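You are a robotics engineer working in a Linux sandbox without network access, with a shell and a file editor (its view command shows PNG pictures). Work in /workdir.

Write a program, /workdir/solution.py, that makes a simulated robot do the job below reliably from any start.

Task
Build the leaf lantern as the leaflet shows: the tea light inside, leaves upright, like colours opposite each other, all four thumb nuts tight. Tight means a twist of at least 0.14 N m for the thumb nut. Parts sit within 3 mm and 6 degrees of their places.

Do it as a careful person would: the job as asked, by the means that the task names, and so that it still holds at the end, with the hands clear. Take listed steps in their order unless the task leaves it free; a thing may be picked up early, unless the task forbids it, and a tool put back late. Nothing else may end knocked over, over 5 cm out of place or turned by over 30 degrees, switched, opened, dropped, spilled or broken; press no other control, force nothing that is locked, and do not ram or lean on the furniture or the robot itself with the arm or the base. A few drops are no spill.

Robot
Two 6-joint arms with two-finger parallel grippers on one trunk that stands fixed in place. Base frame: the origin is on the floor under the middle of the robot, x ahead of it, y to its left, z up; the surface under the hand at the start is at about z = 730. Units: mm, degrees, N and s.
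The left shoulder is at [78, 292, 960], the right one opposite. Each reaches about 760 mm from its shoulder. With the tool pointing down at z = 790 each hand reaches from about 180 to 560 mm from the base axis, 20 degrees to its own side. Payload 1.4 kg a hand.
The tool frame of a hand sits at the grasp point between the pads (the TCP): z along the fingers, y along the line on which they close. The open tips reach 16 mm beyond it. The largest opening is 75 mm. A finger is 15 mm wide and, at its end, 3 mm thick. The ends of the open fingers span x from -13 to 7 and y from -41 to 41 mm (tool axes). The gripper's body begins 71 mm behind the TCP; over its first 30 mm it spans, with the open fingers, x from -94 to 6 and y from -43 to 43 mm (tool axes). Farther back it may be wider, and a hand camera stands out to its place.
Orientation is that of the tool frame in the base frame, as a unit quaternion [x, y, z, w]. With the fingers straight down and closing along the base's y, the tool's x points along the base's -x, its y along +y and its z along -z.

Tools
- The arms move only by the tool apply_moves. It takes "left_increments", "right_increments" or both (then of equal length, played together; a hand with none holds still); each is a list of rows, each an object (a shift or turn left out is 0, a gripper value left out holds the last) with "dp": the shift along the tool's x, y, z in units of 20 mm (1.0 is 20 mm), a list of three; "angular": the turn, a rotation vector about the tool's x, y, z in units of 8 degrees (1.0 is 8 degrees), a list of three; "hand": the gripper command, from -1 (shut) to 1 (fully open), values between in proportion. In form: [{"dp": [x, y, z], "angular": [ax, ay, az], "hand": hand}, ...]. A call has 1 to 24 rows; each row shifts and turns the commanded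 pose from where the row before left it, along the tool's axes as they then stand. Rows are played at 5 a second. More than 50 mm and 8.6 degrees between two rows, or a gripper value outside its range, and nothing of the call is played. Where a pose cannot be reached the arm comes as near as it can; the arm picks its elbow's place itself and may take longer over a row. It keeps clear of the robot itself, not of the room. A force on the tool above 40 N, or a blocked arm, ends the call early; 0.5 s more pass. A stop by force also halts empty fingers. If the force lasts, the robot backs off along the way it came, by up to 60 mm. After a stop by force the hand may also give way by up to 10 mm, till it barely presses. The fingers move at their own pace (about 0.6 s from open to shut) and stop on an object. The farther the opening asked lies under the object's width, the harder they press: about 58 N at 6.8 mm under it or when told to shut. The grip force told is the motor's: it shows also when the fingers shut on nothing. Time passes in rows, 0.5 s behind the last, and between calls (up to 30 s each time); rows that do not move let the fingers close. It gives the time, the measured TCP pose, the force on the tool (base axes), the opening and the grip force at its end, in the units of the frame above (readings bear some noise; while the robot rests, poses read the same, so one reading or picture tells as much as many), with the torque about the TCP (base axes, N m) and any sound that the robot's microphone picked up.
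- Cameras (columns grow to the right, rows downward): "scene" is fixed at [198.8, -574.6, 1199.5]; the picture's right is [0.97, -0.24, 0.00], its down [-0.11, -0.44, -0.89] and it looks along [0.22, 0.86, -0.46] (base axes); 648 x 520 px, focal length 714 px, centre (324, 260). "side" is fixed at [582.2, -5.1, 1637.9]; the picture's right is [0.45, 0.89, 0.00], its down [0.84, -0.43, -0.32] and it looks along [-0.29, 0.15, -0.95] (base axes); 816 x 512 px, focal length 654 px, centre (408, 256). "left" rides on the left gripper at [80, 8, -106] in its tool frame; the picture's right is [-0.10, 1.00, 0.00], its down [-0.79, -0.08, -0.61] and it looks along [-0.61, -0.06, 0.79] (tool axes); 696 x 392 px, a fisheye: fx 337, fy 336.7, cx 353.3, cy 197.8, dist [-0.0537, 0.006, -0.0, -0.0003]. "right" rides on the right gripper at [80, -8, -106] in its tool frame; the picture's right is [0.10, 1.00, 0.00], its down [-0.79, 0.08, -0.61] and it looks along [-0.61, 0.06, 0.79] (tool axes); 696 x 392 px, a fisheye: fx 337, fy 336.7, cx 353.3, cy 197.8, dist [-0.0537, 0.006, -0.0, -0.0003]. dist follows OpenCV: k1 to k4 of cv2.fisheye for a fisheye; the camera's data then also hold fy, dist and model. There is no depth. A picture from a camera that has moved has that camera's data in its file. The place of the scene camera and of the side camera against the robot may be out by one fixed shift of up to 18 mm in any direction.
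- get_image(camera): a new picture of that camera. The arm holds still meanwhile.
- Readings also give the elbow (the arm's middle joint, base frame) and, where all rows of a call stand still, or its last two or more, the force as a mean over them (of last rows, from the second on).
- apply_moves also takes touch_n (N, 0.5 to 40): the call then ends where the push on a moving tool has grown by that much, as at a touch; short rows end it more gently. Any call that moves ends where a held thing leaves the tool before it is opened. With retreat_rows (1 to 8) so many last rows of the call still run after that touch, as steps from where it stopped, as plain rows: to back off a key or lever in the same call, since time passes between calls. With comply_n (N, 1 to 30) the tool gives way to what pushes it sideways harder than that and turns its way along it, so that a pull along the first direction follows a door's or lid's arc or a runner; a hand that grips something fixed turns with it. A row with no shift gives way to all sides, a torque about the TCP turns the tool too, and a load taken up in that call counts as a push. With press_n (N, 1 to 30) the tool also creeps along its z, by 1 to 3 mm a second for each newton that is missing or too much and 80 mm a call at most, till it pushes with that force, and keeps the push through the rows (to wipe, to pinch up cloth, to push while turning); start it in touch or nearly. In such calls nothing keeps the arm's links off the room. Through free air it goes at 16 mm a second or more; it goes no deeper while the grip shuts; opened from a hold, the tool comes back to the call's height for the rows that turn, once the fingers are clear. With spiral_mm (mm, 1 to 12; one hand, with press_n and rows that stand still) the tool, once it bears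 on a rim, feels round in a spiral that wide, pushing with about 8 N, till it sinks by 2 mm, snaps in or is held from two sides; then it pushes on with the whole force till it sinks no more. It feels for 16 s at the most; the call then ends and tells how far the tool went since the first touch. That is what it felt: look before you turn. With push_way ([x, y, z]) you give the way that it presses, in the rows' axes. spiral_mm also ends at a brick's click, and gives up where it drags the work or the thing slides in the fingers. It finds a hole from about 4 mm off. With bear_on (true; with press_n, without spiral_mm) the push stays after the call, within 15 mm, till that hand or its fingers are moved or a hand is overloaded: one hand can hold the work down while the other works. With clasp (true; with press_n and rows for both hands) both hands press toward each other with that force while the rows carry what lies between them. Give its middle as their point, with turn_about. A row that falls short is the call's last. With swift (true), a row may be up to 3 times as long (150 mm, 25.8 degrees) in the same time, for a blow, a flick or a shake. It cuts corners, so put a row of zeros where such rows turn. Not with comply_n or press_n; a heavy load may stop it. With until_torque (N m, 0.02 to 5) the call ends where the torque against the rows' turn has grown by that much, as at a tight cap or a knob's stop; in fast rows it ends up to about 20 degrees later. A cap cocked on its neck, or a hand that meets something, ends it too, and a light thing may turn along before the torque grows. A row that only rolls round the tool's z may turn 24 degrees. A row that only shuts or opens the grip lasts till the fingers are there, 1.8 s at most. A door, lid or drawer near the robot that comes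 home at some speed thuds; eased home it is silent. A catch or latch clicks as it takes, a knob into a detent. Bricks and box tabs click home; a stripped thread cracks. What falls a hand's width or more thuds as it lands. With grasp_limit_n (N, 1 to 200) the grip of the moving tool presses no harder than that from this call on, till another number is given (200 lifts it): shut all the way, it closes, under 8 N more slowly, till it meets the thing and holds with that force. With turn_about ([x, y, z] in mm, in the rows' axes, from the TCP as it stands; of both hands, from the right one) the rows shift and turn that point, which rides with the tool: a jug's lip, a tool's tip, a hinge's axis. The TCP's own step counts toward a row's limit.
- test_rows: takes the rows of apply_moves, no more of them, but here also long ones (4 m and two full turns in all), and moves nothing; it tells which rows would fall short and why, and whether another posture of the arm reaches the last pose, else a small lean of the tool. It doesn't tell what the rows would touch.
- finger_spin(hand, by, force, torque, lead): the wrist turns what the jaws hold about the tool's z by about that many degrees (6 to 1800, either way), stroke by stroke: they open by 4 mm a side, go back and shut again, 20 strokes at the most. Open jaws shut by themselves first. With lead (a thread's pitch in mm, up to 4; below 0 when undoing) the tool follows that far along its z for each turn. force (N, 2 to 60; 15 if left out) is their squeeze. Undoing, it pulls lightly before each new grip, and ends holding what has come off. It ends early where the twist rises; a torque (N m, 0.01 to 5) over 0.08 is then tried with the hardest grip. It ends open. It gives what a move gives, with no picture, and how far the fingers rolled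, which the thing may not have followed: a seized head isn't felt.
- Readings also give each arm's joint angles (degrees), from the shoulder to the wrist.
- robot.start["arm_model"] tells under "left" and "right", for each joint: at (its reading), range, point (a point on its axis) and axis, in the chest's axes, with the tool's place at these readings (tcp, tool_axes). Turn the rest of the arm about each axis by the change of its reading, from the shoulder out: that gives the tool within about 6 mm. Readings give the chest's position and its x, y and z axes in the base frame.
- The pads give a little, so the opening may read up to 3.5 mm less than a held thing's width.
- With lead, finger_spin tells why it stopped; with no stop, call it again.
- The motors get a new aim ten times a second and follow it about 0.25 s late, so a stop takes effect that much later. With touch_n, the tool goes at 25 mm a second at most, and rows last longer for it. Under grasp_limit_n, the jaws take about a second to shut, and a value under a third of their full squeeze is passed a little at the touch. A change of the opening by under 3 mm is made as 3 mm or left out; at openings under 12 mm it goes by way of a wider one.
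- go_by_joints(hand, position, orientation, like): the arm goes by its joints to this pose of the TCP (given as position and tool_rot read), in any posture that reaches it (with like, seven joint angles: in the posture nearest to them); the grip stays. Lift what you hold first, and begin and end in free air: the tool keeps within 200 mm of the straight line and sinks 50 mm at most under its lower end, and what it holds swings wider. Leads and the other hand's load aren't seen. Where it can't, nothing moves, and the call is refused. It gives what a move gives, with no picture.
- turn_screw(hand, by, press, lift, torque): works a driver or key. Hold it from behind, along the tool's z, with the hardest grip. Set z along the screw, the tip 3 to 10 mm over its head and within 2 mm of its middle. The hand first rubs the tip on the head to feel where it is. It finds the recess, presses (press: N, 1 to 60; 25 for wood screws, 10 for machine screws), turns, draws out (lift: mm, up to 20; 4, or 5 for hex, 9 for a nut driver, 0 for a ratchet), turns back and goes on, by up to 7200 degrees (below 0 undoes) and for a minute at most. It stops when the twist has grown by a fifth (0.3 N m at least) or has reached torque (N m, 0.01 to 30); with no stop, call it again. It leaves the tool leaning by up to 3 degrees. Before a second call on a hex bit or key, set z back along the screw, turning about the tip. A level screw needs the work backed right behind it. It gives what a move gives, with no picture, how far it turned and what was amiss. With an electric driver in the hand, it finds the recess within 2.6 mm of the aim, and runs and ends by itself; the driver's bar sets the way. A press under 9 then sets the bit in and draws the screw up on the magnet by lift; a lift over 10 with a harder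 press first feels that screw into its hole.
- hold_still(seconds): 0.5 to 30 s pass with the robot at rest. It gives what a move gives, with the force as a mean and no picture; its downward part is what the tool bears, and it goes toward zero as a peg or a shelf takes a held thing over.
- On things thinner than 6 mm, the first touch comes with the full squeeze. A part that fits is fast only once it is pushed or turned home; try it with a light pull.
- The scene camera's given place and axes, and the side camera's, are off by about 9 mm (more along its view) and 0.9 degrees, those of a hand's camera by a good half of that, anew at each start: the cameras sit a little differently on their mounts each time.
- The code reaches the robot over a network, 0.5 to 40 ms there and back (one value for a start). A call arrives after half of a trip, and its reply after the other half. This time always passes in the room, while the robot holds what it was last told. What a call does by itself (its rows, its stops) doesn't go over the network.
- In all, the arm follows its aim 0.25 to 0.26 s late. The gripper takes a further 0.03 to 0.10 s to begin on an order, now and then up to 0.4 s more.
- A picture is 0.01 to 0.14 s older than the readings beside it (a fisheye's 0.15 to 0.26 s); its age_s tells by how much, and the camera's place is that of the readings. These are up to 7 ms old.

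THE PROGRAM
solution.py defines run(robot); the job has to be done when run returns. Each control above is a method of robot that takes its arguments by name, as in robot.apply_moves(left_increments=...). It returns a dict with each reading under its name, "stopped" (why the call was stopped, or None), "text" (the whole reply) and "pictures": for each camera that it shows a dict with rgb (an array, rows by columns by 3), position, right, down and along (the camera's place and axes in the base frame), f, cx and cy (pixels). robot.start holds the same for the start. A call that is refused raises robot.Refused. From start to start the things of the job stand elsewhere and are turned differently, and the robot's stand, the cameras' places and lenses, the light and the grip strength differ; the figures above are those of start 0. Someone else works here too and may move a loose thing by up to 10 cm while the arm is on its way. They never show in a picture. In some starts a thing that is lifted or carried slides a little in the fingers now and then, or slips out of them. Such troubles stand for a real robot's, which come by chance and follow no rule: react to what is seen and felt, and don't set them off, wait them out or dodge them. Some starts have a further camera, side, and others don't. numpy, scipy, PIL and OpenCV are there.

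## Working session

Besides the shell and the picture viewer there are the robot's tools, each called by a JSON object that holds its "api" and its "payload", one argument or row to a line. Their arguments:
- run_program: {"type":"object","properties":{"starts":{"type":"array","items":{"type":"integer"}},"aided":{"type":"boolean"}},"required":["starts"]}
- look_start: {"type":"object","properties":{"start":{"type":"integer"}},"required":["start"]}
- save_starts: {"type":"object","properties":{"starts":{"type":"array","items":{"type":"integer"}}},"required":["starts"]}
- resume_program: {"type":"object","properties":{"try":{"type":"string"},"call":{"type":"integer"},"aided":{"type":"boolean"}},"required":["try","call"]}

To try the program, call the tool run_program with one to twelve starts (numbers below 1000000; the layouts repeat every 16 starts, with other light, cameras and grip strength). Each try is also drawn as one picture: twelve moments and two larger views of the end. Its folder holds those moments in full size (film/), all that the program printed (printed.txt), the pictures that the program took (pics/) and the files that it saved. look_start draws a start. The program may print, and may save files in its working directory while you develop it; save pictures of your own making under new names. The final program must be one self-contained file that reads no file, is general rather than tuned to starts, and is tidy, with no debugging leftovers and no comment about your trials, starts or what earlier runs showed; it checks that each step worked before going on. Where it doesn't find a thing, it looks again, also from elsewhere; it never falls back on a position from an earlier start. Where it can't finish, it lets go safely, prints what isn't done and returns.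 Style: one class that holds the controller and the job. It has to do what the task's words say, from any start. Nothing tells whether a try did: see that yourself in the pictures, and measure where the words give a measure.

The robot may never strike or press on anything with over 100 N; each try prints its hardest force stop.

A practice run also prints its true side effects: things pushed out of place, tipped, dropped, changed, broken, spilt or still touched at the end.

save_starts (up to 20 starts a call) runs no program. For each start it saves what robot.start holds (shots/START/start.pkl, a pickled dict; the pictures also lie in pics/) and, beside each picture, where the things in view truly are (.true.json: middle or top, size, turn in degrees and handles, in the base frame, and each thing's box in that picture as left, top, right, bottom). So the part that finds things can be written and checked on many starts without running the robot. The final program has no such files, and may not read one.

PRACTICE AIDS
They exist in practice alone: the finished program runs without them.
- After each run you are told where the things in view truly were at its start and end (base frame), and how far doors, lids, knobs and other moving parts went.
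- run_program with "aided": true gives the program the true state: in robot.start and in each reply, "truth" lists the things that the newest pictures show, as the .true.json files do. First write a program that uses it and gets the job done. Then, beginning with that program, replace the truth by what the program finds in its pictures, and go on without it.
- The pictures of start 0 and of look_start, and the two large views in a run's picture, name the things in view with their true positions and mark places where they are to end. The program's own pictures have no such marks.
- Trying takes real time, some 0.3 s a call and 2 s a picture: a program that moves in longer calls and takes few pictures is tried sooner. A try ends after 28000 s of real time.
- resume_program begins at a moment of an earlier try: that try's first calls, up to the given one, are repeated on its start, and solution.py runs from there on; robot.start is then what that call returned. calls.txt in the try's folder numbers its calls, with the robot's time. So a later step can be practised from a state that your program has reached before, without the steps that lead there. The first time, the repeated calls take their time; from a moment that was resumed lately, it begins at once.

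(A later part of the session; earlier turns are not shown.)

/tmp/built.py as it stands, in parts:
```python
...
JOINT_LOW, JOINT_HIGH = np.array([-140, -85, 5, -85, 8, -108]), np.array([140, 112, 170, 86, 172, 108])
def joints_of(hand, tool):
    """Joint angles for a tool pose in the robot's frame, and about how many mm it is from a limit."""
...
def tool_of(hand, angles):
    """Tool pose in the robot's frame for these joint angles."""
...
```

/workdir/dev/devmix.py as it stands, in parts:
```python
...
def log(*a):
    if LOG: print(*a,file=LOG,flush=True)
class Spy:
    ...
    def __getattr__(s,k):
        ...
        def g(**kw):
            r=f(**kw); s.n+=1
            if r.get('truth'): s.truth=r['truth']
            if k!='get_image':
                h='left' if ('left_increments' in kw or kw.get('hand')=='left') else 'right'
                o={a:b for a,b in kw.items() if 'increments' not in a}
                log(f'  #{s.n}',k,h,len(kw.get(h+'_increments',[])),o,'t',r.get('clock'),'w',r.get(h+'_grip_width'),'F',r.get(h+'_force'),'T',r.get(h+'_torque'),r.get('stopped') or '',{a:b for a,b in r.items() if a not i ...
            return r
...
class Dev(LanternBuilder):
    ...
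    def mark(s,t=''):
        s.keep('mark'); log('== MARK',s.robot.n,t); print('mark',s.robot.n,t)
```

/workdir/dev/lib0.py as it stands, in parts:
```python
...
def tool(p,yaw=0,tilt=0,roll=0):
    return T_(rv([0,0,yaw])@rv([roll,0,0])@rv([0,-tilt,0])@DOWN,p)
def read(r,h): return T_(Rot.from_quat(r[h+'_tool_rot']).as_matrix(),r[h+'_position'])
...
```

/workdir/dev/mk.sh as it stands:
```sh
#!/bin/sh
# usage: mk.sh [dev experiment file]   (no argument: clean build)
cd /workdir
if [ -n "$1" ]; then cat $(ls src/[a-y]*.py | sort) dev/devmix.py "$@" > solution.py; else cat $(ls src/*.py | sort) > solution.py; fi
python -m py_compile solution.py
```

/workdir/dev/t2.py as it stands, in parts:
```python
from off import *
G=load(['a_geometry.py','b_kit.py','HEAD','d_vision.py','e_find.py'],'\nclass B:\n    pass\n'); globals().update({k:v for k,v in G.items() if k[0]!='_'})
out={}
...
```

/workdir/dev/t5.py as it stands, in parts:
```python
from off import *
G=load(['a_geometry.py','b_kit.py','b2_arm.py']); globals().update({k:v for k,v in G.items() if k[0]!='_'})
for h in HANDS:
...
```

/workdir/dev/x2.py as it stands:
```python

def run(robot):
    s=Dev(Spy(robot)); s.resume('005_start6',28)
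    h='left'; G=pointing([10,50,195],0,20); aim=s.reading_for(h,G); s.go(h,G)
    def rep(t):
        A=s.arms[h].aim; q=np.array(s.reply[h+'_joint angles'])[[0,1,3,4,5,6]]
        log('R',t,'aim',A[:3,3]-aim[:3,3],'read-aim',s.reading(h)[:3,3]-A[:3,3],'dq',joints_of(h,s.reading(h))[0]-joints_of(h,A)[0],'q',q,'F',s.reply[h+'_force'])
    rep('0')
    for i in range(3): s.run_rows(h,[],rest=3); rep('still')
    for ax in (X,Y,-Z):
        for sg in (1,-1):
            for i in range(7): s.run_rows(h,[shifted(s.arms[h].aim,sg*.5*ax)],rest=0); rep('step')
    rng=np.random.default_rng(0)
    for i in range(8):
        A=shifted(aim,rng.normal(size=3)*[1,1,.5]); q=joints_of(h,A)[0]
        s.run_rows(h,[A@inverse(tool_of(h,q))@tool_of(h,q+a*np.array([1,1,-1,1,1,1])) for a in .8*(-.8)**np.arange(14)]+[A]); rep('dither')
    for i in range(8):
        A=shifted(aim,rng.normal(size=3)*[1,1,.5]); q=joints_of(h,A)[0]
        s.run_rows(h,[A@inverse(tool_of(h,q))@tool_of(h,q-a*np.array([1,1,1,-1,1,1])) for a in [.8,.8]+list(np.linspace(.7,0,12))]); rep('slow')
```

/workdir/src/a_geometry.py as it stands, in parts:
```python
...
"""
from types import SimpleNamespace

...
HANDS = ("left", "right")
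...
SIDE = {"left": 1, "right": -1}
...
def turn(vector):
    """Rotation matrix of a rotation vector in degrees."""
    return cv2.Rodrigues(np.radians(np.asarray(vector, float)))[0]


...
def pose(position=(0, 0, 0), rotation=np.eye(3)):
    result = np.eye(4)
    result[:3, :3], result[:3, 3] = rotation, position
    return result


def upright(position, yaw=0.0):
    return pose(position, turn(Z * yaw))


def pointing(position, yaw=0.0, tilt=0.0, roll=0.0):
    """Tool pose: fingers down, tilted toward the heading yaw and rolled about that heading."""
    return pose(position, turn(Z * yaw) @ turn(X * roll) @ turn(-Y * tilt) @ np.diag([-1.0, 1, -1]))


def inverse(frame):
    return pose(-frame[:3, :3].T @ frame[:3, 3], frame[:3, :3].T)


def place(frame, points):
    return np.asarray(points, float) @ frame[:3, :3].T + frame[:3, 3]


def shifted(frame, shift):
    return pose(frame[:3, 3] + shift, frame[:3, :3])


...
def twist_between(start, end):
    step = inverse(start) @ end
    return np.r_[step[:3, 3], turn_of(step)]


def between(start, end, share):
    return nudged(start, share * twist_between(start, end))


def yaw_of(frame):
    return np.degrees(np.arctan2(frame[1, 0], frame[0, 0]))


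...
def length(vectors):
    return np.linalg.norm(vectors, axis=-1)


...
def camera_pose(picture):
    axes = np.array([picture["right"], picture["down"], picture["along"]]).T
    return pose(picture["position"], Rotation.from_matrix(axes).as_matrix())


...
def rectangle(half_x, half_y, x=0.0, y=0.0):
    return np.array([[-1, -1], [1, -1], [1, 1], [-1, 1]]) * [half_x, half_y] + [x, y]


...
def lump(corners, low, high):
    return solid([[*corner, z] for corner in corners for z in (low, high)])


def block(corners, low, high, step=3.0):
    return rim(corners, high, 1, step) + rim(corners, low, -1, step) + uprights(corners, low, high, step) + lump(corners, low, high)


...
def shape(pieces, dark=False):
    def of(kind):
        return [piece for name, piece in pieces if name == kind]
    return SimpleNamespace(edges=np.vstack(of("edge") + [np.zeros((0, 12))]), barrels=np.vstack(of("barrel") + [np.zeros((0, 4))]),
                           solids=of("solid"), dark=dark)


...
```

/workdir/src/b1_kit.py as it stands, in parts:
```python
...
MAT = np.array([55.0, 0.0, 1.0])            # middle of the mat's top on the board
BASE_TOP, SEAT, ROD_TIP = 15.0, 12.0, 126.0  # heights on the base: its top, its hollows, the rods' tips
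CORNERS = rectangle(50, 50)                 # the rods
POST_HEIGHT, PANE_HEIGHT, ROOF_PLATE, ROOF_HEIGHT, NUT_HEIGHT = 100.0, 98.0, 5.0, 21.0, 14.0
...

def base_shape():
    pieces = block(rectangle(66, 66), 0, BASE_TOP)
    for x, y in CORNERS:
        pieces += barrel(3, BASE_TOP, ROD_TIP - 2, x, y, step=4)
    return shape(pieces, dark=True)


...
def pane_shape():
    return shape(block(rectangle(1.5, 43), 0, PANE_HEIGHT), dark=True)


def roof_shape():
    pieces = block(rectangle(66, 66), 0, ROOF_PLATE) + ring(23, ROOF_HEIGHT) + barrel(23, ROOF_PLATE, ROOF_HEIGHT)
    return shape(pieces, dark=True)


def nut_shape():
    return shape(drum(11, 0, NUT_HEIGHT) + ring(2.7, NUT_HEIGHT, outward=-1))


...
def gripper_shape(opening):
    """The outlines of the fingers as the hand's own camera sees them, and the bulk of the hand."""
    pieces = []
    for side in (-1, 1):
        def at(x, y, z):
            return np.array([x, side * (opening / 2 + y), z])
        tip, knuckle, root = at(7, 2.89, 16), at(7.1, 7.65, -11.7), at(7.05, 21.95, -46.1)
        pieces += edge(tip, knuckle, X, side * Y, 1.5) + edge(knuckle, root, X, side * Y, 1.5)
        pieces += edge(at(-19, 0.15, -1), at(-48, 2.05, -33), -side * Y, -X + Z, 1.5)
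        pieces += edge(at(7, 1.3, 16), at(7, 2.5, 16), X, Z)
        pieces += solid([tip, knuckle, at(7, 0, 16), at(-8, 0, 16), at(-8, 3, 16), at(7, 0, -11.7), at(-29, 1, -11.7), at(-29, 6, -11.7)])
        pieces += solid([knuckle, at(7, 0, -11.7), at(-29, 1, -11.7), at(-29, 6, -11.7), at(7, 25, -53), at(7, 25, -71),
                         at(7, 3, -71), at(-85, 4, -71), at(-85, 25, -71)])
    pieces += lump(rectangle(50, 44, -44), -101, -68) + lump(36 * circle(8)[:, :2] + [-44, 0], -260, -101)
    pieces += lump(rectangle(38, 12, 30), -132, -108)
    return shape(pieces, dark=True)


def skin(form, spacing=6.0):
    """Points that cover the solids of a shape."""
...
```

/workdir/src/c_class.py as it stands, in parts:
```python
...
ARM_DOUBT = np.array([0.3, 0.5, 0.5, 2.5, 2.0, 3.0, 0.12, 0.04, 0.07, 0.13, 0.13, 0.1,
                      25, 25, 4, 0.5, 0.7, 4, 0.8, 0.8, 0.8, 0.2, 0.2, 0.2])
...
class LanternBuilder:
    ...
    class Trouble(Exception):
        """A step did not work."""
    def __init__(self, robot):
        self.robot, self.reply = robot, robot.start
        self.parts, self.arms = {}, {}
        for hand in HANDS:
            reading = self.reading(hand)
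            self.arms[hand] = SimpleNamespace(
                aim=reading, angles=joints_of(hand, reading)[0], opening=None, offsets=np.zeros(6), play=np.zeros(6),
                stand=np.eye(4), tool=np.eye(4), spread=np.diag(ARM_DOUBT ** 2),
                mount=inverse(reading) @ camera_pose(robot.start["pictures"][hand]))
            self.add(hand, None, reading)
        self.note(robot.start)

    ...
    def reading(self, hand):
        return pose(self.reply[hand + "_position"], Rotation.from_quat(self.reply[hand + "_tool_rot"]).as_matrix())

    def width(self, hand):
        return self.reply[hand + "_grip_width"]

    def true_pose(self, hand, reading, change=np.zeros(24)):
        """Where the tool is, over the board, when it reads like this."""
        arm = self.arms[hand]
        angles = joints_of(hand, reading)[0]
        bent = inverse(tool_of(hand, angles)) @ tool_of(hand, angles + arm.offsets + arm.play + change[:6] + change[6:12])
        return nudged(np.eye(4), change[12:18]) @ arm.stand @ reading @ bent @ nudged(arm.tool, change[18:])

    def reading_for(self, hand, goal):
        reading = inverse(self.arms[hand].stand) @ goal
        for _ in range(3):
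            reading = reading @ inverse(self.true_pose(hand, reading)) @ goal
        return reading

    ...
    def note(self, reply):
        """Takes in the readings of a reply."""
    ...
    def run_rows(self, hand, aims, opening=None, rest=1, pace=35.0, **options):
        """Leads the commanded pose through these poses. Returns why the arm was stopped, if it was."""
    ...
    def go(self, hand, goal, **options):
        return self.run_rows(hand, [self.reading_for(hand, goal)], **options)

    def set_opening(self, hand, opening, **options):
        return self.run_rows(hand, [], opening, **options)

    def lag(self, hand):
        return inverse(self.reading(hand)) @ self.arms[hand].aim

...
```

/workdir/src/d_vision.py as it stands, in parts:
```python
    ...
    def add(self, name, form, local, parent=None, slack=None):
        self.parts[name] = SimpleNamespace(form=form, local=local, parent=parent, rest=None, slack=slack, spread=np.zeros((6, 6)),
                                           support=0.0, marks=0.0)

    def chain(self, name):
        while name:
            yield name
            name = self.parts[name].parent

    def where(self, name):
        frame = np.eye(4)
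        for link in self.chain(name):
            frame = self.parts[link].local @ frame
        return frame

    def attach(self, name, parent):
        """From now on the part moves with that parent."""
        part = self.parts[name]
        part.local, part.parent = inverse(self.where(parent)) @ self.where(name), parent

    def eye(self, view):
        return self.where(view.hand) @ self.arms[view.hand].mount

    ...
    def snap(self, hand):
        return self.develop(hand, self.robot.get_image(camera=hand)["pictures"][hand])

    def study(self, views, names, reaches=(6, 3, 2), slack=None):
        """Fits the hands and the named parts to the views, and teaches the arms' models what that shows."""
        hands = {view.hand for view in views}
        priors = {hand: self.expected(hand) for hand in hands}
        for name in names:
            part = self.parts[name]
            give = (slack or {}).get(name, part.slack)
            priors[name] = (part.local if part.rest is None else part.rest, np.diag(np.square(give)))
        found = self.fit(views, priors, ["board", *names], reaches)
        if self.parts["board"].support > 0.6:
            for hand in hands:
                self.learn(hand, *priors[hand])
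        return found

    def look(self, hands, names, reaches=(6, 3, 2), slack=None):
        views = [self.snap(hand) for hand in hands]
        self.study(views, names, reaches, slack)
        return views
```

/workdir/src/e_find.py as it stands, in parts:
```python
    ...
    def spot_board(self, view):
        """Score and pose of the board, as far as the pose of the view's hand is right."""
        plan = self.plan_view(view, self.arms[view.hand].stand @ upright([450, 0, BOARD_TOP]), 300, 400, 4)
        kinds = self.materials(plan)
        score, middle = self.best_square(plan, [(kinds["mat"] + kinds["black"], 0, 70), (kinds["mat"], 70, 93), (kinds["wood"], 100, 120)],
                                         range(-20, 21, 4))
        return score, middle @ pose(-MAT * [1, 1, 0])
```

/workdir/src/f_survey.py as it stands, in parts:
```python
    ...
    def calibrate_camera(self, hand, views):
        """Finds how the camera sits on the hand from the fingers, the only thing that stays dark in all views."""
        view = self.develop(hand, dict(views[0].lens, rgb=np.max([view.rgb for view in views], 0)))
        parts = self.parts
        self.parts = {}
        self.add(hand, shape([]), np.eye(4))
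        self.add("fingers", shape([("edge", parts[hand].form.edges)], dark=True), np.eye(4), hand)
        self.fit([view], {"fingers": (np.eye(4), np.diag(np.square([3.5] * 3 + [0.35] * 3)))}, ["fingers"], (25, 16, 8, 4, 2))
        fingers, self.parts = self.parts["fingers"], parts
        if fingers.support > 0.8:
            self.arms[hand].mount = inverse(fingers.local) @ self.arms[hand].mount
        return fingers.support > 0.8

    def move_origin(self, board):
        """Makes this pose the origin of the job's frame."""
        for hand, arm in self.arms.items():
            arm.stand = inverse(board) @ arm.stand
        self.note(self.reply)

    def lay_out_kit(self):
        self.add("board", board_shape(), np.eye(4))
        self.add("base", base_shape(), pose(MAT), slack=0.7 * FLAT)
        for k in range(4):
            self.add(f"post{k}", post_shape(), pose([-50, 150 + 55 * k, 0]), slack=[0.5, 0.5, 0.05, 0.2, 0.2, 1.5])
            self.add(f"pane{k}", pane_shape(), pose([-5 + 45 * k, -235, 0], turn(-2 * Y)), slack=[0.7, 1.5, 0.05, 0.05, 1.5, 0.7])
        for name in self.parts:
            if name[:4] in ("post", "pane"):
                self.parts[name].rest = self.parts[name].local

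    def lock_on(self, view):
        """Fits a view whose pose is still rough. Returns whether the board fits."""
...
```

{"api": "resume_program", "payload": {
  "try": "runs/005_start6",
  "call": 28
}}

```text
start 6: the program crashed; ended at 40 s after 0 calls; force stops 0; side effects: none; picture: runs/006_start6/film.png
truly, at the start (base frame, mm): battery tea light middle [191.0, 38.0, 755.0], turned -123.0 degrees; grooved post middle [300.0, 287.0, 789.0], turned -90.0 degrees; lantern pane middle [344.0, -263.0, 788.0], turned -90.0 degrees; grooved post middle [300.0, 232.0, 789.0], turned -90.0 degrees; lantern pane middle [434.0, -263.0, 788.0], turned -90.0 degrees; grooved post middle [300.0, 177.0, 789.0], turned -90.0 degrees; lantern pane middle [479.0, -263.0, 788.0], turned -90.0 degrees; grooved post middle [300.0, 122.0, 789.0], turned -90.0 degrees; lantern pane middle [389.0, -263.0, 788.0], turned -90.0 degrees; lantern roof middle [417.0, 218.0, 749.0], turned 92.0 degrees; lantern dome middle [249.0, -386.0, 757.0], turned -15.0 degrees; thumb nut middle [299.0, 58.0, 746.0], turned -121.0 degrees; thumb nut middle [284.0, -33.0, 746.0], turned 175.0 degrees; thumb nut middle [302.0, -87.0, 746.0], turned 162.0 degrees; thumb nut middle [245.0, -35.0, 746.0], turned -118.0 degrees; lantern work board middle [350.0, -28.0, 745.0], turned -90.0 degrees
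truly, at the end (base frame, mm): battery tea light middle [191.0, 38.0, 755.0], turned -123.0 degrees; grooved post middle [300.0, 287.0, 789.0], turned -90.0 degrees; lantern pane middle [344.0, -263.0, 788.0], turned -90.0 degrees; grooved post middle [300.0, 232.0, 789.0], turned -90.0 degrees; lantern pane middle [434.0, -263.0, 788.0], turned -90.0 degrees; grooved post middle [300.0, 177.0, 789.0], turned -90.0 degrees; lantern pane middle [479.0, -263.0, 788.0], turned -90.0 degrees; grooved post middle [300.0, 122.0, 789.0], turned -90.0 degrees; lantern pane middle [389.0, -263.0, 788.0], turned -90.0 degrees; lantern roof middle [417.0, 218.0, 749.0], turned 92.0 degrees; lantern dome middle [249.0, -386.0, 757.0], turned -15.0 degrees; thumb nut middle [299.0, 58.0, 746.0], turned -121.0 degrees; thumb nut middle [284.0, -33.0, 746.0], turned 175.0 degrees; thumb nut middle [302.0, -87.0, 746.0], turned 162.0 degrees; thumb nut middle [245.0, -35.0, 746.0], turned -118.0 degrees; leaf pane middle [346.0, 458.0, 739.0], turned 0.0 degrees
Traceback (most recent call last):
  File "solution.py", line 796, in run
    s=Dev(Spy(robot)); s.resume('005_start6',28)
  File "solution.py", line 359, in __init__
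    mount=inverse(reading) @ camera_pose(robot.start["pictures"][hand]))
                                         ~~~~~~~~~~~~~~~~~~~~~~~^^^^^^
KeyError: 'left'
```

```bash
cd /workdir; python - <<'EOF'
s=open('src/c_class.py').read()
s=s.replace('''spread=np.diag(ARM_DOUBT ** 2),
                mount=inverse(reading) @ camera_pose(robot.start["pictures"][hand]))''','''spread=np.diag(ARM_DOUBT ** 2), mount=None)''')
open('src/c_class.py','w').write(s)
s=open('src/f_survey.py').read()
s=s.replace('''        parts = self.parts
        self.parts = {}
''','''        self.arms[hand].mount = inverse(self.reading(hand)) @ camera_pose(views[-1].lens)
        parts, self.parts = self.parts, {}
''')
open('src/f_survey.py','w').write(s)
s=open('dev/devmix.py').read()
s=s.replace("a not in('allow','truth')","'allow' not in a and a!='truth' and 'stopped' not in a").replace("r.get('stopped') or ''","(r.get('stopped') or '')[:260]")
open('dev/devmix.py','w').write(s)
EOF
sed -i 's/15.0, 12.0, 126.0/15.0, 11.0, 126.0/' src/b1_kit.py; sh dev/mk.sh dev/x2.py
```

```text
(no output)
```

{"api": "resume_program", "payload": {
  "try": "runs/005_start6",
  "call": 28
}}

```text
start 6: the program ran to its end; ended at 136 s after 62 calls; force stops 0; side effects: none; picture: runs/007_start6/film.png
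truly, at the start (base frame, mm): battery tea light middle [191.0, 38.0, 755.0], turned -123.0 degrees; grooved post middle [300.0, 287.0, 789.0], turned -90.0 degrees; lantern pane middle [344.0, -263.0, 788.0], turned -90.0 degrees; grooved post middle [300.0, 232.0, 789.0], turned -90.0 degrees; lantern pane middle [434.0, -263.0, 788.0], turned -90.0 degrees; grooved post middle [300.0, 177.0, 789.0], turned -90.0 degrees; lantern pane middle [479.0, -263.0, 788.0], turned -90.0 degrees; grooved post middle [300.0, 122.0, 789.0], turned -90.0 degrees; lantern pane middle [389.0, -263.0, 788.0], turned -90.0 degrees; lantern roof middle [417.0, 218.0, 749.0], turned 92.0 degrees; lantern dome middle [249.0, -386.0, 757.0], turned -15.0 degrees; thumb nut middle [299.0, 58.0, 746.0], turned -121.0 degrees; thumb nut middle [284.0, -33.0, 746.0], turned 175.0 degrees; thumb nut middle [302.0, -87.0, 746.0], turned 162.0 degrees; thumb nut middle [245.0, -35.0, 746.0], turned -118.0 degrees; lantern work board middle [350.0, -28.0, 745.0], turned -90.0 degrees
truly, at the end (base frame, mm): battery tea light middle [191.0, 38.0, 755.0], turned -123.0 degrees; grooved post middle [300.0, 287.0, 789.0], turned -90.0 degrees; lantern pane middle [344.0, -263.0, 788.0], turned -90.0 degrees; grooved post middle [300.0, 232.0, 789.0], turned -90.0 degrees; lantern pane middle [434.0, -263.0, 788.0], turned -90.0 degrees; grooved post middle [300.0, 177.0, 789.0], turned -90.0 degrees; lantern pane middle [479.0, -263.0, 788.0], turned -90.0 degrees; grooved post middle [300.0, 122.0, 789.0], turned -90.0 degrees; lantern pane middle [389.0, -263.0, 788.0], turned -90.0 degrees; lantern roof middle [417.0, 218.0, 749.0], turned 92.0 degrees; lantern dome middle [249.0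, -386.0, 757.0], turned -15.0 degrees; thumb nut middle [299.0, 58.0, 746.0], turned -121.0 degrees; thumb nut middle [284.0, -33.0, 746.0], turned 175.0 degrees; thumb nut middle [302.0, -87.0, 746.0], turned 162.0 degrees; thumb nut middle [245.0, -35.0, 746.0], turned -118.0 degrees; lantern base middle [405.0, -28.0, 803.0], turned -90.0 degrees
```

```bash
cd /workdir; grep "^R" $(ls -d runs/*|tail -1)/log.txt | cut -c1-200
```

```text
R 0 aim [0. 0. 0.] read-aim [-0.59 -1.12  0.73] dq [-0.04  0.08 -0.29  0.25  0.28 -0.17] q [ 45.5  22.1  87.   53.4 102.2  40.5] F [-0.4, 0.3, 0.1]
R still aim [0. 0. 0.] read-aim [-0.59 -1.12  0.73] dq [-0.04  0.08 -0.29  0.25  0.28 -0.17] q [ 45.5  22.1  87.   53.4 102.2  40.5] F [-1.0, 1.4, -0.5]
R still aim [0. 0. 0.] read-aim [-0.49 -1.12  0.73] dq [-0.03  0.1  -0.32  0.25  0.29 -0.16] q [ 45.5  22.1  87.   53.4 102.2  40.5] F [-0.7, 0.6, -1.1]
R still aim [0. 0. 0.] read-aim [-0.49 -1.12  0.73] dq [-0.03  0.1  -0.32  0.25  0.29 -0.16] q [ 45.5  22.1  87.   53.4 102.2  40.5] F [-0.2, 0.9, 0.4]
R step aim [0.5 0.  0. ] read-aim [-0.99 -1.12  0.73] dq [-0.08  0.02 -0.21  0.24  0.27 -0.21] q [ 45.5  22.1  87.   53.4 102.2  40.5] F [-0.3, 0.9, 0.7]
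R step aim [1. 0. 0.] read-aim [-0.29 -1.32  0.83] dq [-0.06  0.23 -0.54  0.44  0.17 -0.3 ] q [ 45.4  22.3  86.8  53.4 102.2  40.5] F [-0.9, 1.2, -0.7]
R step aim [1.5 0.  0. ] read-aim [-0.39 -0.62  0.03] dq [-0.04  0.19 -0.31  0.32  0.1  -0.27] q [ 45.3  22.4  86.8  53.4 102.2  40.5] F [-0.8, 1.1, 0.0]
R step aim [2. 0. 0.] read-aim [-0.19 -0.22  0.33] dq [ 0.06  0.08 -0.2   0.23  0.21 -0.18] q [ 45.2  22.3  86.7  53.4 102.2  40.4] F [-0.5, 1.2, 0.2]
R step aim [2.5 0.  0. ] read-aim [ 0.01 -0.92  0.43] dq [-0.03  0.13 -0.28  0.18  0.1  -0.24] q [ 45.2  22.5  86.5  53.4 102.2  40.4] F [-1.1, 0.1, -0.6]
R step aim [3. 0. 0.] read-aim [ 0.41 -1.42  1.03] dq [-0.04  0.26 -0.61  0.37  0.09 -0.25] q [ 45.2  22.7  86.2  53.5 102.2  40.4] F [-0.8, 1.3, -0.8]
R step aim [3.5 0.  0. ] read-aim [-0.09 -1.42  1.03] dq [-0.09  0.19 -0.5   0.35  0.08 -0.3 ] q [ 45.2  22.7  86.2  53.5 102.2  40.4] F [-1.3, 1.1, -0.8]
R step aim [3. 0. 0.] read-aim [ 0.11 -1.72  0.43] dq [-0.06  0.37 -0.64  0.4   0.17 -0.3 ] q [ 45.2  22.8  86.2  53.5 102.2  40.4] F [-0.7, 1.2, 1.1]
R step aim [2.5 0.  0. ] read-aim [-0.39 -0.52 -1.27] dq [ 0.01  0.28 -0.15  0.15  0.19 -0.25] q [ 45.2  22.7  86.6  53.4 102.2  40.4] F [-1.3, 1.8, -1.3]
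R step aim [2. 0. 0.] read-aim [-0.69 -1.22 -0.17] dq [-0.09  0.18 -0.24  0.18  0.18 -0.22] q [ 45.3  22.5  86.6  53.5 102.2  40.4] F [0.6, -1.0, 0.3]
R step aim [1.5 0.  0. ] read-aim [-0.29 -1.22 -0.27] dq [-0.05  0.24 -0.3   0.18  0.2  -0.18] q [ 45.3  22.5  86.6  53.5 102.2  40.4] F [0.7, -1.5, -0.2]
R step aim [1. 0. 0.] read-aim [-0.79 -0.42 -0.57] dq [-0.03  0.19 -0.18  0.27  0.2  -0.17] q [ 45.4  22.4  86.9  53.5 102.2  40.5] F [1.7, -0.8, 0.4]
R step aim [0.5 0.  0. ] read-aim [-0.99 -0.12 -1.17] dq [-0.02  0.12  0.05  0.1   0.2  -0.16] q [ 45.4  22.3  87.1  53.4 102.2  40.5] F [0.3, -1.1, 0.3]
R step aim [-0.  0.  0.] read-aim [-0.49 -0.22 -0.57] dq [-0.01  0.13 -0.08  0.14  0.13 -0.13] q [ 45.4  22.2  87.1  53.4 102.2  40.5] F [0.7, -0.5, 0.1]
R step aim [-0.   0.5  0. ] read-aim [-0.49 -0.72 -0.57] dq [-0.06  0.21 -0.2   0.18  0.11 -0.18] q [ 45.4  22.2  87.1  53.4 102.2  40.5] F [1.4, -1.3, 0.3]
R step aim [-0.  1.  0.] read-aim [-1.29 -1.22 -1.47] dq [-0.16  0.27 -0.09  0.11  0.17 -0.19] q [ 45.5  22.1  87.5  53.2 102.2  40.5] F [2.8, -2.1, 0.6]
R step aim [-0.   1.5  0. ] read-aim [-0.99 -1.52 -1.17] dq [-0.19  0.28 -0.16  0.1   0.07 -0.31] q [ 45.4  22.   87.5  53.1 102.2  40.5] F [1.1, -1.4, 0.1]
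R step aim [-0.  2.  0.] read-aim [-1.19 -1.02 -1.87] dq [-0.13  0.26  0.02  0.02  0.16 -0.27] q [ 45.4  21.9  87.8  53.  102.2  40.5] F [0.5, -1.8, -0.6]
R step aim [-0.   2.5  0. ] read-aim [-0.79 -0.52 -1.47] dq [-0.03  0.22 -0.02  0.09  0.17 -0.29] q [ 45.2  21.9  87.8  53.  102.2  40.4] F [0.6, -0.5, -0.6]
R step aim [-0.  3.  0.] read-aim [ 0.11 -0.52 -1.77] dq [ 0.06  0.37 -0.15  0.06  0.2  -0.2 ] q [ 45.1  21.9  87.8  53.  102.2  40.3] F [0.3, -0.5, 0.9]
R step aim [-0.   3.5  0. ] read-aim [-0.19 -1.02 -1.37] dq [-0.06  0.32 -0.17  0.05  0.09 -0.3 ] q [ 45.1  21.8  87.8  53.  102.2  40.3] F [0.8, -2.0, 0.2]
R step aim [-0.  3.  0.] read-aim [-0.19 -0.52 -1.37] dq [-0.01  0.24 -0.05  0.01  0.11 -0.24] q [ 45.1  21.8  87.8  53.  102.2  40.3] F [1.6, -0.9, -0.1]
R step aim [-0.   2.5  0. ] read-aim [ 0.11 -1.22  0.03] dq [-0.05  0.37 -0.56  0.38  0.11 -0.17] q [ 45.2  21.8  87.5  53.2 102.2  40.4] F [-1.0, 0.8, -1.2]
R step aim [-0.  2.  0.] read-aim [-0.29 -1.12 -0.07] dq [-0.04  0.22 -0.31  0.21  0.2  -0.17] q [ 45.3  21.9  87.5  53.2 102.2  40.4] F [0.1, 0.1, -0.1]
R step aim [-0.   1.5  0. ] read-aim [-0.29 -0.62 -0.07] dq [ 0.01  0.14 -0.2   0.17  0.21 -0.12] q [ 45.3  21.9  87.5  53.2 102.2  40.4] F [-1.1, 0.9, -0.1]
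R step aim [-0.  1.  0.] read-aim [-0.29 -0.12  0.03] dq [ 0.06  0.05 -0.1   0.14  0.23 -0.07] q [ 45.3  21.9  87.5  53.2 102.2  40.4] F [-0.1, 0.0, -0.9]
R step aim [-0.   0.5  0. ] read-aim [-1.09 -0.32 -0.57] dq [-0.04 -0.02  0.14  0.    0.2  -0.17] q [ 45.4  21.9  87.5  53.2 102.2  40.5] F [0.6, 0.5, -0.1]
R step aim [-0.  0.  0.] read-aim [-0.29 -1.02  0.03] dq [-0.07  0.11 -0.17  0.07  0.1  -0.17] q [ 45.5  22.1  87.1  53.2 102.2  40.5] F [-0.8, 1.8, 0.2]
R step aim [-0.   0.  -0.5] read-aim [-0.29 -1.02  0.53] dq [-0.07  0.1  -0.27  0.18  0.1  -0.17] q [ 45.5  22.1  87.1  53.2 102.2  40.5] F [-1.1, 1.9, -0.4]
R step aim [-0.  0. -1.] read-aim [-0.29 -1.02  1.03] dq [-0.07  0.09 -0.36  0.29  0.1  -0.17] q [ 45.5  22.1  87.1  53.2 102.2  40.5] F [-0.8, 1.0, -1.0]
R step aim [-0.   0.  -1.5] read-aim [-0.19 -1.02  1.53] dq [-0.06  0.09 -0.48  0.41  0.11 -0.16] q [ 45.5  22.2  87.1  53.2 102.2  40.5] F [0.2, 1.5, 0.1]
R step aim [-0.  0. -2.] read-aim [-0.19 -1.22  1.03] dq [-0.08  0.14 -0.43  0.31  0.1  -0.18] q [ 45.5  22.2  87.2  53.  102.2  40.5] F [0.0, 0.7, 0.8]
R step aim [-0.   0.  -2.5] read-aim [-0.19 -1.22  1.53] dq [-0.08  0.12 -0.53  0.42  0.1  -0.18] q [ 45.5  22.2  87.2  53.1 102.2  40.5] F [-0.3, -0.4, 0.4]
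R step aim [-0.  0. -3.] read-aim [-0.49 -1.12  1.13] dq [-0.1   0.07 -0.36  0.32  0.09 -0.2 ] q [ 45.5  22.2  87.4  52.9 102.2  40.5] F [-0.2, -0.5, 0.5]
R step aim [-0.   0.  -3.5] read-aim [-0.79 -0.92  0.73] dq [-0.11  0.02 -0.2   0.23  0.1  -0.21] q [ 45.5  22.2  87.7  52.7 102.2  40.5] F [-0.4, 0.0, 1.1]
R step aim [-0.  0. -3.] read-aim [ 0.21 -0.92  0.73] dq [-0.01  0.15 -0.39  0.23  0.14  0.  ] q [ 45.5  22.3  87.4  52.8 102.2  40.5] F [-0.8, 1.3, -0.7]
R step aim [-0.   0.  -2.5] read-aim [ 0.21 -0.92  0.33] dq [-0.01  0.16 -0.31  0.14  0.14  0.  ] q [ 45.5  22.3  87.4  52.8 102.2  40.5] F [-1.4, 1.1, -0.2]
R step aim [-0.  0. -2.] read-aim [ 0.21 -1.22  0.13] dq [-0.04  0.22 -0.34  0.12  0.13 -0.03] q [ 45.5  22.3  87.4  52.8 102.2  40.5] F [-0.4, 1.3, -0.3]
R step aim [-0.   0.  -1.5] read-aim [ 0.61 -1.22  0.13] dq [ 0.    0.28 -0.42  0.15  0.12 -0.1 ] q [ 45.4  22.3  87.2  52.9 102.2  40.5] F [-0.3, 0.1, -0.7]
R step aim [-0.  0. -1.] read-aim [ 0.61 -1.22 -0.37] dq [ 0.    0.29 -0.32  0.04  0.12 -0.1 ] q [ 45.4  22.3  87.2  52.9 102.2  40.5] F [-1.6, 0.7, 0.3]
R step aim [-0.   0.  -0.5] read-aim [ 1.01 -0.72 -0.67] dq [ 0.09  0.27 -0.23 -0.06  0.15 -0.01] q [ 45.3  22.3  87.2  52.9 102.2  40.5] F [-1.1, 0.8, -0.6]
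R step aim [-0.  0.  0.] read-aim [ 0.81 -2.02 -0.67] dq [-0.06  0.46 -0.5   0.04  0.12 -0.05] q [ 45.5  22.3  87.   53.1 102.2  40.5] F [-0.8, 2.0, -0.3]
R dither aim [ 0.13 -0.13  0.32] read-aim [ 0.19 -0.18  0.11] dq [-0.05  0.27 -0.44  0.39 -0.11  0.09] q [ 45.5  22.3  86.8  53.5 102.5  40.4] F [0.9, -0.7, 1.0]
R dither aim [ 0.1  -0.54  0.18] read-aim [ 0.01 -0.48 -0.55] dq [ 0.01  0.08  0.01 -0.09  0.13 -0.09] q [ 45.5  22.2  87.1  53.2 102.4  40.6] F [0.8, -0.7, 0.9]
R dither aim [ 1.3   0.95 -0.35] read-aim [ 0.21  0.24 -0.41] dq [ 0.07  0.06 -0.01  0.01  0.06 -0.03] q [ 45.2  22.1  87.4  53.  102.3  40.2] F [-0.6, -0.6, 0.2]
R dither aim [-1.27 -0.62  0.02] read-aim [-0.12 -0.49  0.01] dq [-0.11  0.13 -0.19  0.15 -0.13 -0.06] q [ 45.7  22.1  87.2  53.3 102.6  40.6] F [-0.2, 0.3, 1.2]
R dither aim [-2.33 -0.22 -0.62] read-aim [ 0.34 -0.5  -0.64] dq [-0.1   0.29 -0.27  0.14 -0.21 -0.05] q [ 45.7  21.9  87.6  53.  102.6  40.6] F [0.3, 0.6, -0.3]
R dither aim [-0.73 -0.54 -0.16] read-aim [-1.06  0.13 -1.11] dq [-0.17  0.15 -0.    0.22 -0.25 -0.26] q [ 45.7  22.1  87.3  53.4 102.6  40.7] F [0.4, -1.3, -0.9]
R dither aim [ 0.41  1.04 -0.06] read-aim [-0.7  -0.66 -0.9 ] dq [-0.08  0.17 -0.07  0.1   0.1  -0.2 ] q [ 45.4  22.1  87.4  53.1 102.3  40.4] F [-0.1, -0.7, 0.5]
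R dither aim [ 1.37 -0.67  0.18] read-aim [-0.86  0.45 -2.44] dq [-0.01  0.08  0.41 -0.22  0.04 -0.13] q [ 45.4  22.4  87.2  53.1 102.4  40.5] F [0.9, 0.0, 0.0]
R slow aim [ 0.9   0.09 -0.37] read-aim [-0.09  1.89 -0.49] dq [ 0.07 -0.11  0.23  0.09 -0.28 -0.11] q [ 45.3  22.   87.4  53.1 102.7  40.4] F [1.8, -0.7, -1.0]
R slow aim [-0.92 -0.46  0.11] read-aim [0.23 0.44 1.12] dq [ 0.06  0.07 -0.38  0.48 -0.06 -0.26] q [ 45.5  21.9  87.1  53.5 102.6  40.9] F [0.2, -0.7, 0.0]
R slow aim [-1.01 -0.21 -0.08] read-aim [ 0.62 -0.21  0.01] dq [-0.04  0.42 -0.63  0.52 -0.2  -0.01] q [ 45.6  22.2  87.   53.5 102.6  40.6] F [0.3, -0.4, 0.5]
R slow aim [0.54 0.21 0.18] read-aim [-0.23  0.27  0.36] dq [-0.11  0.12 -0.28  0.45 -0.37 -0.51] q [ 45.5  22.2  86.9  53.7 102.8  40.8] F [0.1, -0.9, 0.2]
R slow aim [-0.65 -0.13  0.39] read-aim [ 0.66 -0.49  2.04] dq [ 0.05  0.37 -1.02  0.92  0.04 -0.19] q [ 45.4  22.3  86.3  54.1 102.4  40.6] F [-1.3, 1.5, -0.2]
R slow aim [ 1.49 -1.26  0.76] read-aim [ 1.52 -0.76  1.38] dq [ 0.    0.47 -0.99  0.71 -0.25 -0.41] q [ 45.3  22.9  85.6  54.1 102.6  40.7] F [0.6, 0.3, 0.6]
R slow aim [1.35 0.78 0.13] read-aim [ 1.26 -0.8   2.1 ] dq [ 0.    0.67 -1.48  1.21 -0.11  0.01] q [ 45.2  22.8  85.6  54.5 102.4  40.3] F [-0.3, 0.7, -0.6]
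R slow aim [-0.31  1.46  0.98] read-aim [ 1.52 -0.37  2.65] dq [ 0.11  0.55 -1.42  1.2  -0.02 -0.12] q [ 45.2  22.2  86.1  54.4 102.4  40.4] F [-0.5, -0.4, 0.7]
```

```bash
cd /workdir/src; python - <<'EOF'
s=open('b1_kit.py').read()
s=s.replace("shape(block(rectangle(1.5, 43), 0, PANE_HEIGHT), dark=True)","shape(block(rectangle(43, 1.5), 0, PANE_HEIGHT), dark=True)")
s=s.replace('''def base_shape():''','''def room_shape():
    """The racks, and the leaflet that leans back behind the board."""
    pieces = lump(rectangle(20, 106, -50, 232), 0, 10)
    for y in (-265, -205):
        pieces += lump(rectangle(86, 8, 62, y), 0, 22)
    for step in range(8):
        pieces += lump(rectangle(60, 190, 255 + 16 * step), 0, 40 * step + 20)
    return shape(pieces)


def base_shape():''')
s=s.replace("    pieces += lump(rectangle(38, 12, 30), -132, -108)\n","    pieces += lump(rectangle(38, 12, 30), -132, -108)\n")
s+='''

@lru_cache(maxsize=None)
def gripper_skin(opening):
    return skin(shape([("solid", body) for body in gripper_shape(opening).solids] + lump(rectangle(17, 24, 82), -126, -90)))
'''
open('b1_kit.py','w').write(s)
s=open('a_geometry.py').read()
s=s.replace("from types import","from functools import lru_cache\nfrom types import")
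s=s.replace('''def yaw_of(''','''def carried_spread(frame, doubt):
    """Covariance of a pose whose doubt is given along and about the axes of a frame fixed in it."""
    rotation, lever = frame[:3, :3], np.cross(frame[:3, 3], np.radians(frame[:3, :3].T)).T
    effect = np.block([[rotation, lever], [np.zeros((3, 3)), rotation]])
    return effect @ np.diag(np.square(doubt)) @ effect.T


def yaw_of(''')
open('a_geometry.py','w').write(s)
s=open('f_survey.py').read()
s=s.replace('pose([-5 + 45 * k, -235, 0], turn(-2 * Y)), slack=[0.7, 1.5, 0.05, 0.05, 1.5, 0.7])','pose([-5 + 45 * k, -235, 0], turn(-2 * Y) @ turn(90 * Z)), slack=[1.5, 0.7, 0.05, 1.5, 0.05, 0.7])')
s=s.replace('''        self.add("base",''','''        self.add("room", room_shape(), np.eye(4))
        self.add("base",''')
open('f_survey.py','w').write(s)
s=open('d_vision.py').read()
s=s.replace('''            priors[name] = (part.local if part.rest is None else part.rest, np.diag(np.square(give)))
''','''            held = part.parent in HANDS
            priors[name] = (part.local if part.rest is None else part.rest,
                            carried_spread(inverse(part.local) @ pose(PAD) if held else np.eye(4), give))
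''')
open('d_vision.py','w').write(s)
s=open('c_class.py').read()
a=s.index("    def lag(self")
s=s[:a]+'''    def correct(self, hand, goal, gain=1.0, **options):
        """A short move from where the hand truly is, which keeps the lead of the command over the tool."""
        here = self.where(hand)
        step = inverse(self.reading_for(hand, here)) @ self.reading_for(hand, between(here, goal, gain))
        return self.run_rows(hand, [self.arms[hand].aim @ step], **options)

    # ------------------------------------------------------------------------ keeping clear

    def held_by(self, hand):
        return [name for name in self.parts if name != hand and hand in self.chain(name)]

    def skyline(self, margin, without=()):
        """Height of what stands around, grown sideways by the margin, as a function of points."""
        heights = np.zeros((401, 651), np.float32)
        for name, part in self.parts.items():
            if not set(self.chain(name)) & {*HANDS, *without}:
                for body in part.form.solids:
                    points = place(self.where(name), body.points)
                    layer = np.zeros_like(heights)
                    cv2.fillConvexPoly(layer, cv2.convexHull((8 * points[:, 1::-1] + [5200, 3200]).astype(np.int32)), points[:, 2].max(), shift=4)
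                    np.maximum(heights, layer, out=heights)
        size = 2 * round(margin / 2) + 1
        heights = cv2.dilate(heights, cv2.getStructuringElement(cv2.MORPH_ELLIPSE, (size, size)))

        def height(points):
            cells = np.clip((points[:, :2] / 2).round().astype(int) + [200, 325], 0, [400, 650])
            return heights[cells[:, 0], cells[:, 1]]
        return height

    def bulk(self, hand, opening=None):
        """Points all over the hand and its load, in the tool frame."""
        loads = [place(inverse(self.where(hand)) @ self.where(name), skin(self.parts[name].form)) for name in self.held_by(hand)]
        return np.vstack([gripper_skin(2 * round((self.width(hand) if opening is None else opening) / 2)), *loads])

    @staticmethod
    def headroom(bulk, goals, skyline):
        return min((points[:, 2] - skyline(points)).min() for points in (place(goal, bulk) for goal in goals))

    def reach(self, hand, goals):
        """About how many mm the hardest of these poses lies within the arm's reach."""
        return min(joints_of(hand, self.reading_for(hand, goal))[1] for goal in goals)

    def travel(self, hand, goal, opening=None):
        """Takes the hand from one pose in free air to another, on an arc over whatever is in between."""
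        aim = self.reading_for(hand, goal)
        start, end = joints_of(hand, self.arms[hand].aim)[0], joints_of(hand, aim)[0]
        bulk, skyline = self.bulk(hand, max(opening or 0, self.width(hand))), self.skyline(8)
        wanted = min(15, self.headroom(bulk, [self.where(hand), goal], skyline) - 1)
        shares = np.linspace(0, 1, 41)[1:, None]
        best = None
        for rise, ramp, draw in [(0, 1, 0)] + [(rise, ramp, draw) for rise in (6, 12, 20, 30) for ramp in (0.4, 0.15) for draw in (0, 0.7)]:
            arch = np.minimum(np.minimum(shares, 1 - shares) / ramp, 1)
            onward = shares if rise == 0 else np.clip((shares - 0.3 * ramp) / (1 - 0.6 * ramp), 0, 1)
            path = start + onward * (end - start) + arch * rise * np.array([0, -1, draw * 0.5, draw * 0.5, 0, 0])
            path = [tool_of(hand, angles) for angles in np.clip(path, JOINT_LOW, JOINT_HIGH)]
            room = self.headroom(bulk, [self.true_pose(hand, step) for step in path], skyline)
            if best is None or room > best[0] + 0.5:
                best = (room, path)
            if room >= wanted:
                break
        if best[0] < min(wanted, 0):
            raise self.Trouble("no free way for the " + hand + " hand")
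        aims, last = [], self.arms[hand].aim
        for step, following in zip(best[1], best[1][1:]):
            twist = twist_between(last, following)
            if length(twist[:3]) > 30 or length(twist[3:]) > 7.5:
                aims.append(step)
                last = step
        return self.run_rows(hand, aims + [aim], opening)
'''
s=s.replace('''FLAT = ''','''PAD = np.array([0.0, 0.0, 7.0])                      # middle of the pads in the tool frame
IN_GRIP = np.array([0.6, 0.3, 0.6, 0.4, 1.5, 0.6])   # how a thing can move between the pads
FLAT = ''')
open('c_class.py','w').write(s)
EOF
cat > ../dev/xlib.py <<'EOF'

PARK={'left':pointing([270,420,960]),'right':pointing([270,-420,960])}
def survey(s):
    for h in HANDS: s.run_rows(h,[PARK[h]],75)
    for h in HANDS:
        sg=SIDE[h]; shots=[]
        for T in (pointing([310,sg*150,950],-sg*10,12),pointing([340,sg*110,930],-sg*35,20),pointing([350,sg*30,940],sg*5,8)):
            s.run_rows(h,[T]); shots.append((s.reply,s.snap(h)))
        log('cal',s.calibrate_camera(h,[v for _,v in shots]))
        for r,v in shots:
            s.note(r)
            if 'board' not in s.parts:
                sc,B=s.spot_board(v); log('board',sc,B[:3,3],yaw_of(B)); s.move_origin(B); s.lay_out_kit()
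            log('lock',s.lock_on(v),s.arms[h].offsets,twist_between(np.eye(4),inverse(s.arms[h].stand)))
        for T in (pointing([20,sg*70,190],-sg*85,15),pointing([-10,sg*20,170],-sg*45,10),pointing([-20,0,190],sg*20,20)):
            if s.reach(h,[T])>5: s.go(h,T); s.look([h],['base'],(10,6,3,2))
        s.run_rows(h,[PARK[h]])
def from_truth(s):
    tr=s.robot.start['truth']; P=[t['centre'] for t in tr if t['name']=='grooved post']
    o=np.array([P[0][0]+50,min(p[1] for p in P)-150,739]); k=0; s.origin=o
    for t in tr:
        p=np.r_[(t['centre']-o)[:2],0]
        if t['name']=='thumb nut': s.add(f'nut{k}',nut_shape(),upright(p),slack=FLAT*[1,1,1,1,1,.01]); k+=1
        for n,m,f in(('battery tea light','light',light_shape),('lantern dome','dome',dome_shape)):
            if t['name']==n: s.add(m,f(),upright(p),slack=FLAT*[1,1,1,1,1,.01])
        if t['name']=='lantern roof': s.add('roof',roof_shape(),upright(p,t['yaw']),slack=FLAT)
def park(s,h): s.travel(h,s.true_pose(h,PARK[h]))
def grasp_at(height,yaw,tilt,roll=0): return pointing([0,0,height],yaw,tilt,roll)@pose(-PAD)
def pick(s,h,name,grasp,opening,names,hover=50,lift=40,**kw):
    goal=lambda: s.where(name)@grasp
    s.travel(h,shifted(goal(),hover*Z),opening); s.look([h],names)
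    s.correct(h,shifted(goal(),20*Z)); s.look([h],names)
    s.correct(h,goal()); s.look([h],names); log('grasp err',twist_between(goal(),s.where(h)))
    if length(twist_between(goal(),s.where(h))[:3])>1.2: s.correct(h,goal())
    s.set_opening(h,0,**kw); p=s.parts[name]; p.rest=None; s.look([h],names); s.attach(name,h); p.slack=IN_GRIP
    s.go(h,shifted(s.where(h),lift*Z)); s.look([h],names,slack={name:2*IN_GRIP}); log('held',name,s.width(h),twist_between(inverse(grasp),p.local))
def insert(s,h,name,seat,entry,names,hover=15,stages=(),open_to=30,obs=[]):
    p=s.parts[name]
    goal=lambda z: seat()@pose(z*Z)@inverse(p.local)
    err=lambda: twist_between(seat(),s.where(name))
    s.travel(h,goal(entry+hover)); s.look([h],names,slack={name:2*IN_GRIP})
    for attempt in range(4):
        s.correct(h,goal(entry+3)); s.look([h],names)
        for i in range(3):
            for j in range(5):
                e=err()
                if length(e[:2])<.5 and length(e[3:])<.6: break
                s.correct(h,goal(entry+3),.8)
            if j==0: break
            s.look([h],names)
        if obs: log('mono',err()); s.look([h]+obs,names)
        log('ALIGNED',name,err())
        r=s.run_rows(h,[shifted(s.arms[h].aim,-(err()[2]-entry+6)*Z)],pace=3); s.look([h]+obs,names); log('PUSHED',name,err(),s.reply[h+'_force'])
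        if err()[2]<entry-3: break
        s.go(h,goal(entry+5))
    for z in stages:
        r=s.correct(h,goal(z),pace=8); s.look([h]+obs,names); log('STAGE',z,err(),s.reply[h+'_force'])
    r=s.correct(h,goal(-2),pace=3); s.look([h]+obs,names); log('SEATED',err(),s.reply[h+'_force'])
    if open_to:
        s.set_opening(h,open_to); s.attach(name,'base'); p.slack=[.5,.5,.5,.3,.3,1]; s.look([h]+obs,names); log('FREE',name,err())
        s.go(h,shifted(s.where(h),50*Z))
def best(s,h,cands,fn,opening,without=(),margin=3):
    sky=s.skyline(margin,without); bulk=s.bulk(h,opening)
    for c in cands:
        G=fn(*c)
        if s.reach(h,G)>6 and s.headroom(bulk,G,sky)>0: log('choice',c,s.reach(h,G)); return c
    raise Exception('no grasp')
def tall(G,*zs): return [shifted(G,z*Z) for z in zs]
def do_light(s,h):
    seat=lambda y=0: s.where('base')@upright([0,0,SEAT],y)
    y,t,y2=best(s,h,[(y,t,y2) for t in(10,20,0,30) for y2 in(0,-SIDE[h]*90) for y in(0,30,-30,60,-60,90,-90,120,-120)],
        lambda y,t,y2: tall(s.where('light')@grasp_at(14,y,t),0,50)+tall(seat(y2)@grasp_at(14,0,t),0,130),41,['light'],1)
    s.parts['light'].local=s.where('light')@upright([0,0,0],y)
    pick(s,h,'light',grasp_at(14,0,t),55,['light','base'])
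    insert(s,h,'light',lambda: seat(y2),4,['light','base'],hover=120,open_to=42)
    s.go(h,shifted(s.where(h),60*Z))
def do_post(s,k,c,h='left'):
    n=f'post{k}'; seat=lambda: s.where('base')@upright([*CORNERS[c],SEAT])
    t,=best(s,h,[(t,) for t in(15,20,25,30,35)],lambda t: tall(s.where(n)@grasp_at(70,0,t),0,50)+tall(seat()@grasp_at(70,0,t),0,ROD_TIP-SEAT+12),32,[n])
    pick(s,h,n,grasp_at(70,0,t),36,[f'post{j}' for j in range(k,4)],hover=55)
    insert(s,h,n,seat,ROD_TIP-SEAT,[n,'base'],12,(85,50,20,6))
SIDES=[((50,0),90),((0,50),0),((0,-50),0),((-50,0),90)]
def do_pane(s,k,c,h='right',obs=[]):
    n=f'pane{k}'; seat=lambda: s.where('base')@upright([*SIDES[c][0],SEAT],SIDES[c][1])
    t,=best(s,h,[(t,) for t in(15,20,25,10,30,35)],lambda t: tall(s.where(n)@grasp_at(86,0,t),0,35)+tall(seat()@grasp_at(86,0,t),0,118),20,[n])
    pick(s,h,n,grasp_at(86,0,t),24,[f'pane{j}' for j in range(k,4)],hover=40,lift=35)
    insert(s,h,n,seat,100,[n,'base']+[f'post{j}' for j in range(4)],18,(75,40,15,6),open_to=16,obs=obs)
EOF
cat > ../dev/x3.py <<'EOF'

def run(robot):
    s=Dev(Spy(robot)); survey(s); from_truth(s); s.mark('surveyed')
    do_light(s,'left'); s.mark('light')
    for k,c in enumerate((1,2,0,3)): do_post(s,k,c); s.mark('post')
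    park(s,'left'); s.mark('posts')
    for k in range(4): do_pane(s,k,k); s.mark('pane')
    park(s,'right'); s.mark('panes')
EOF
cd ..; sh dev/mk.sh dev/xlib.py dev/x3.py
```

```text
(no output)
```

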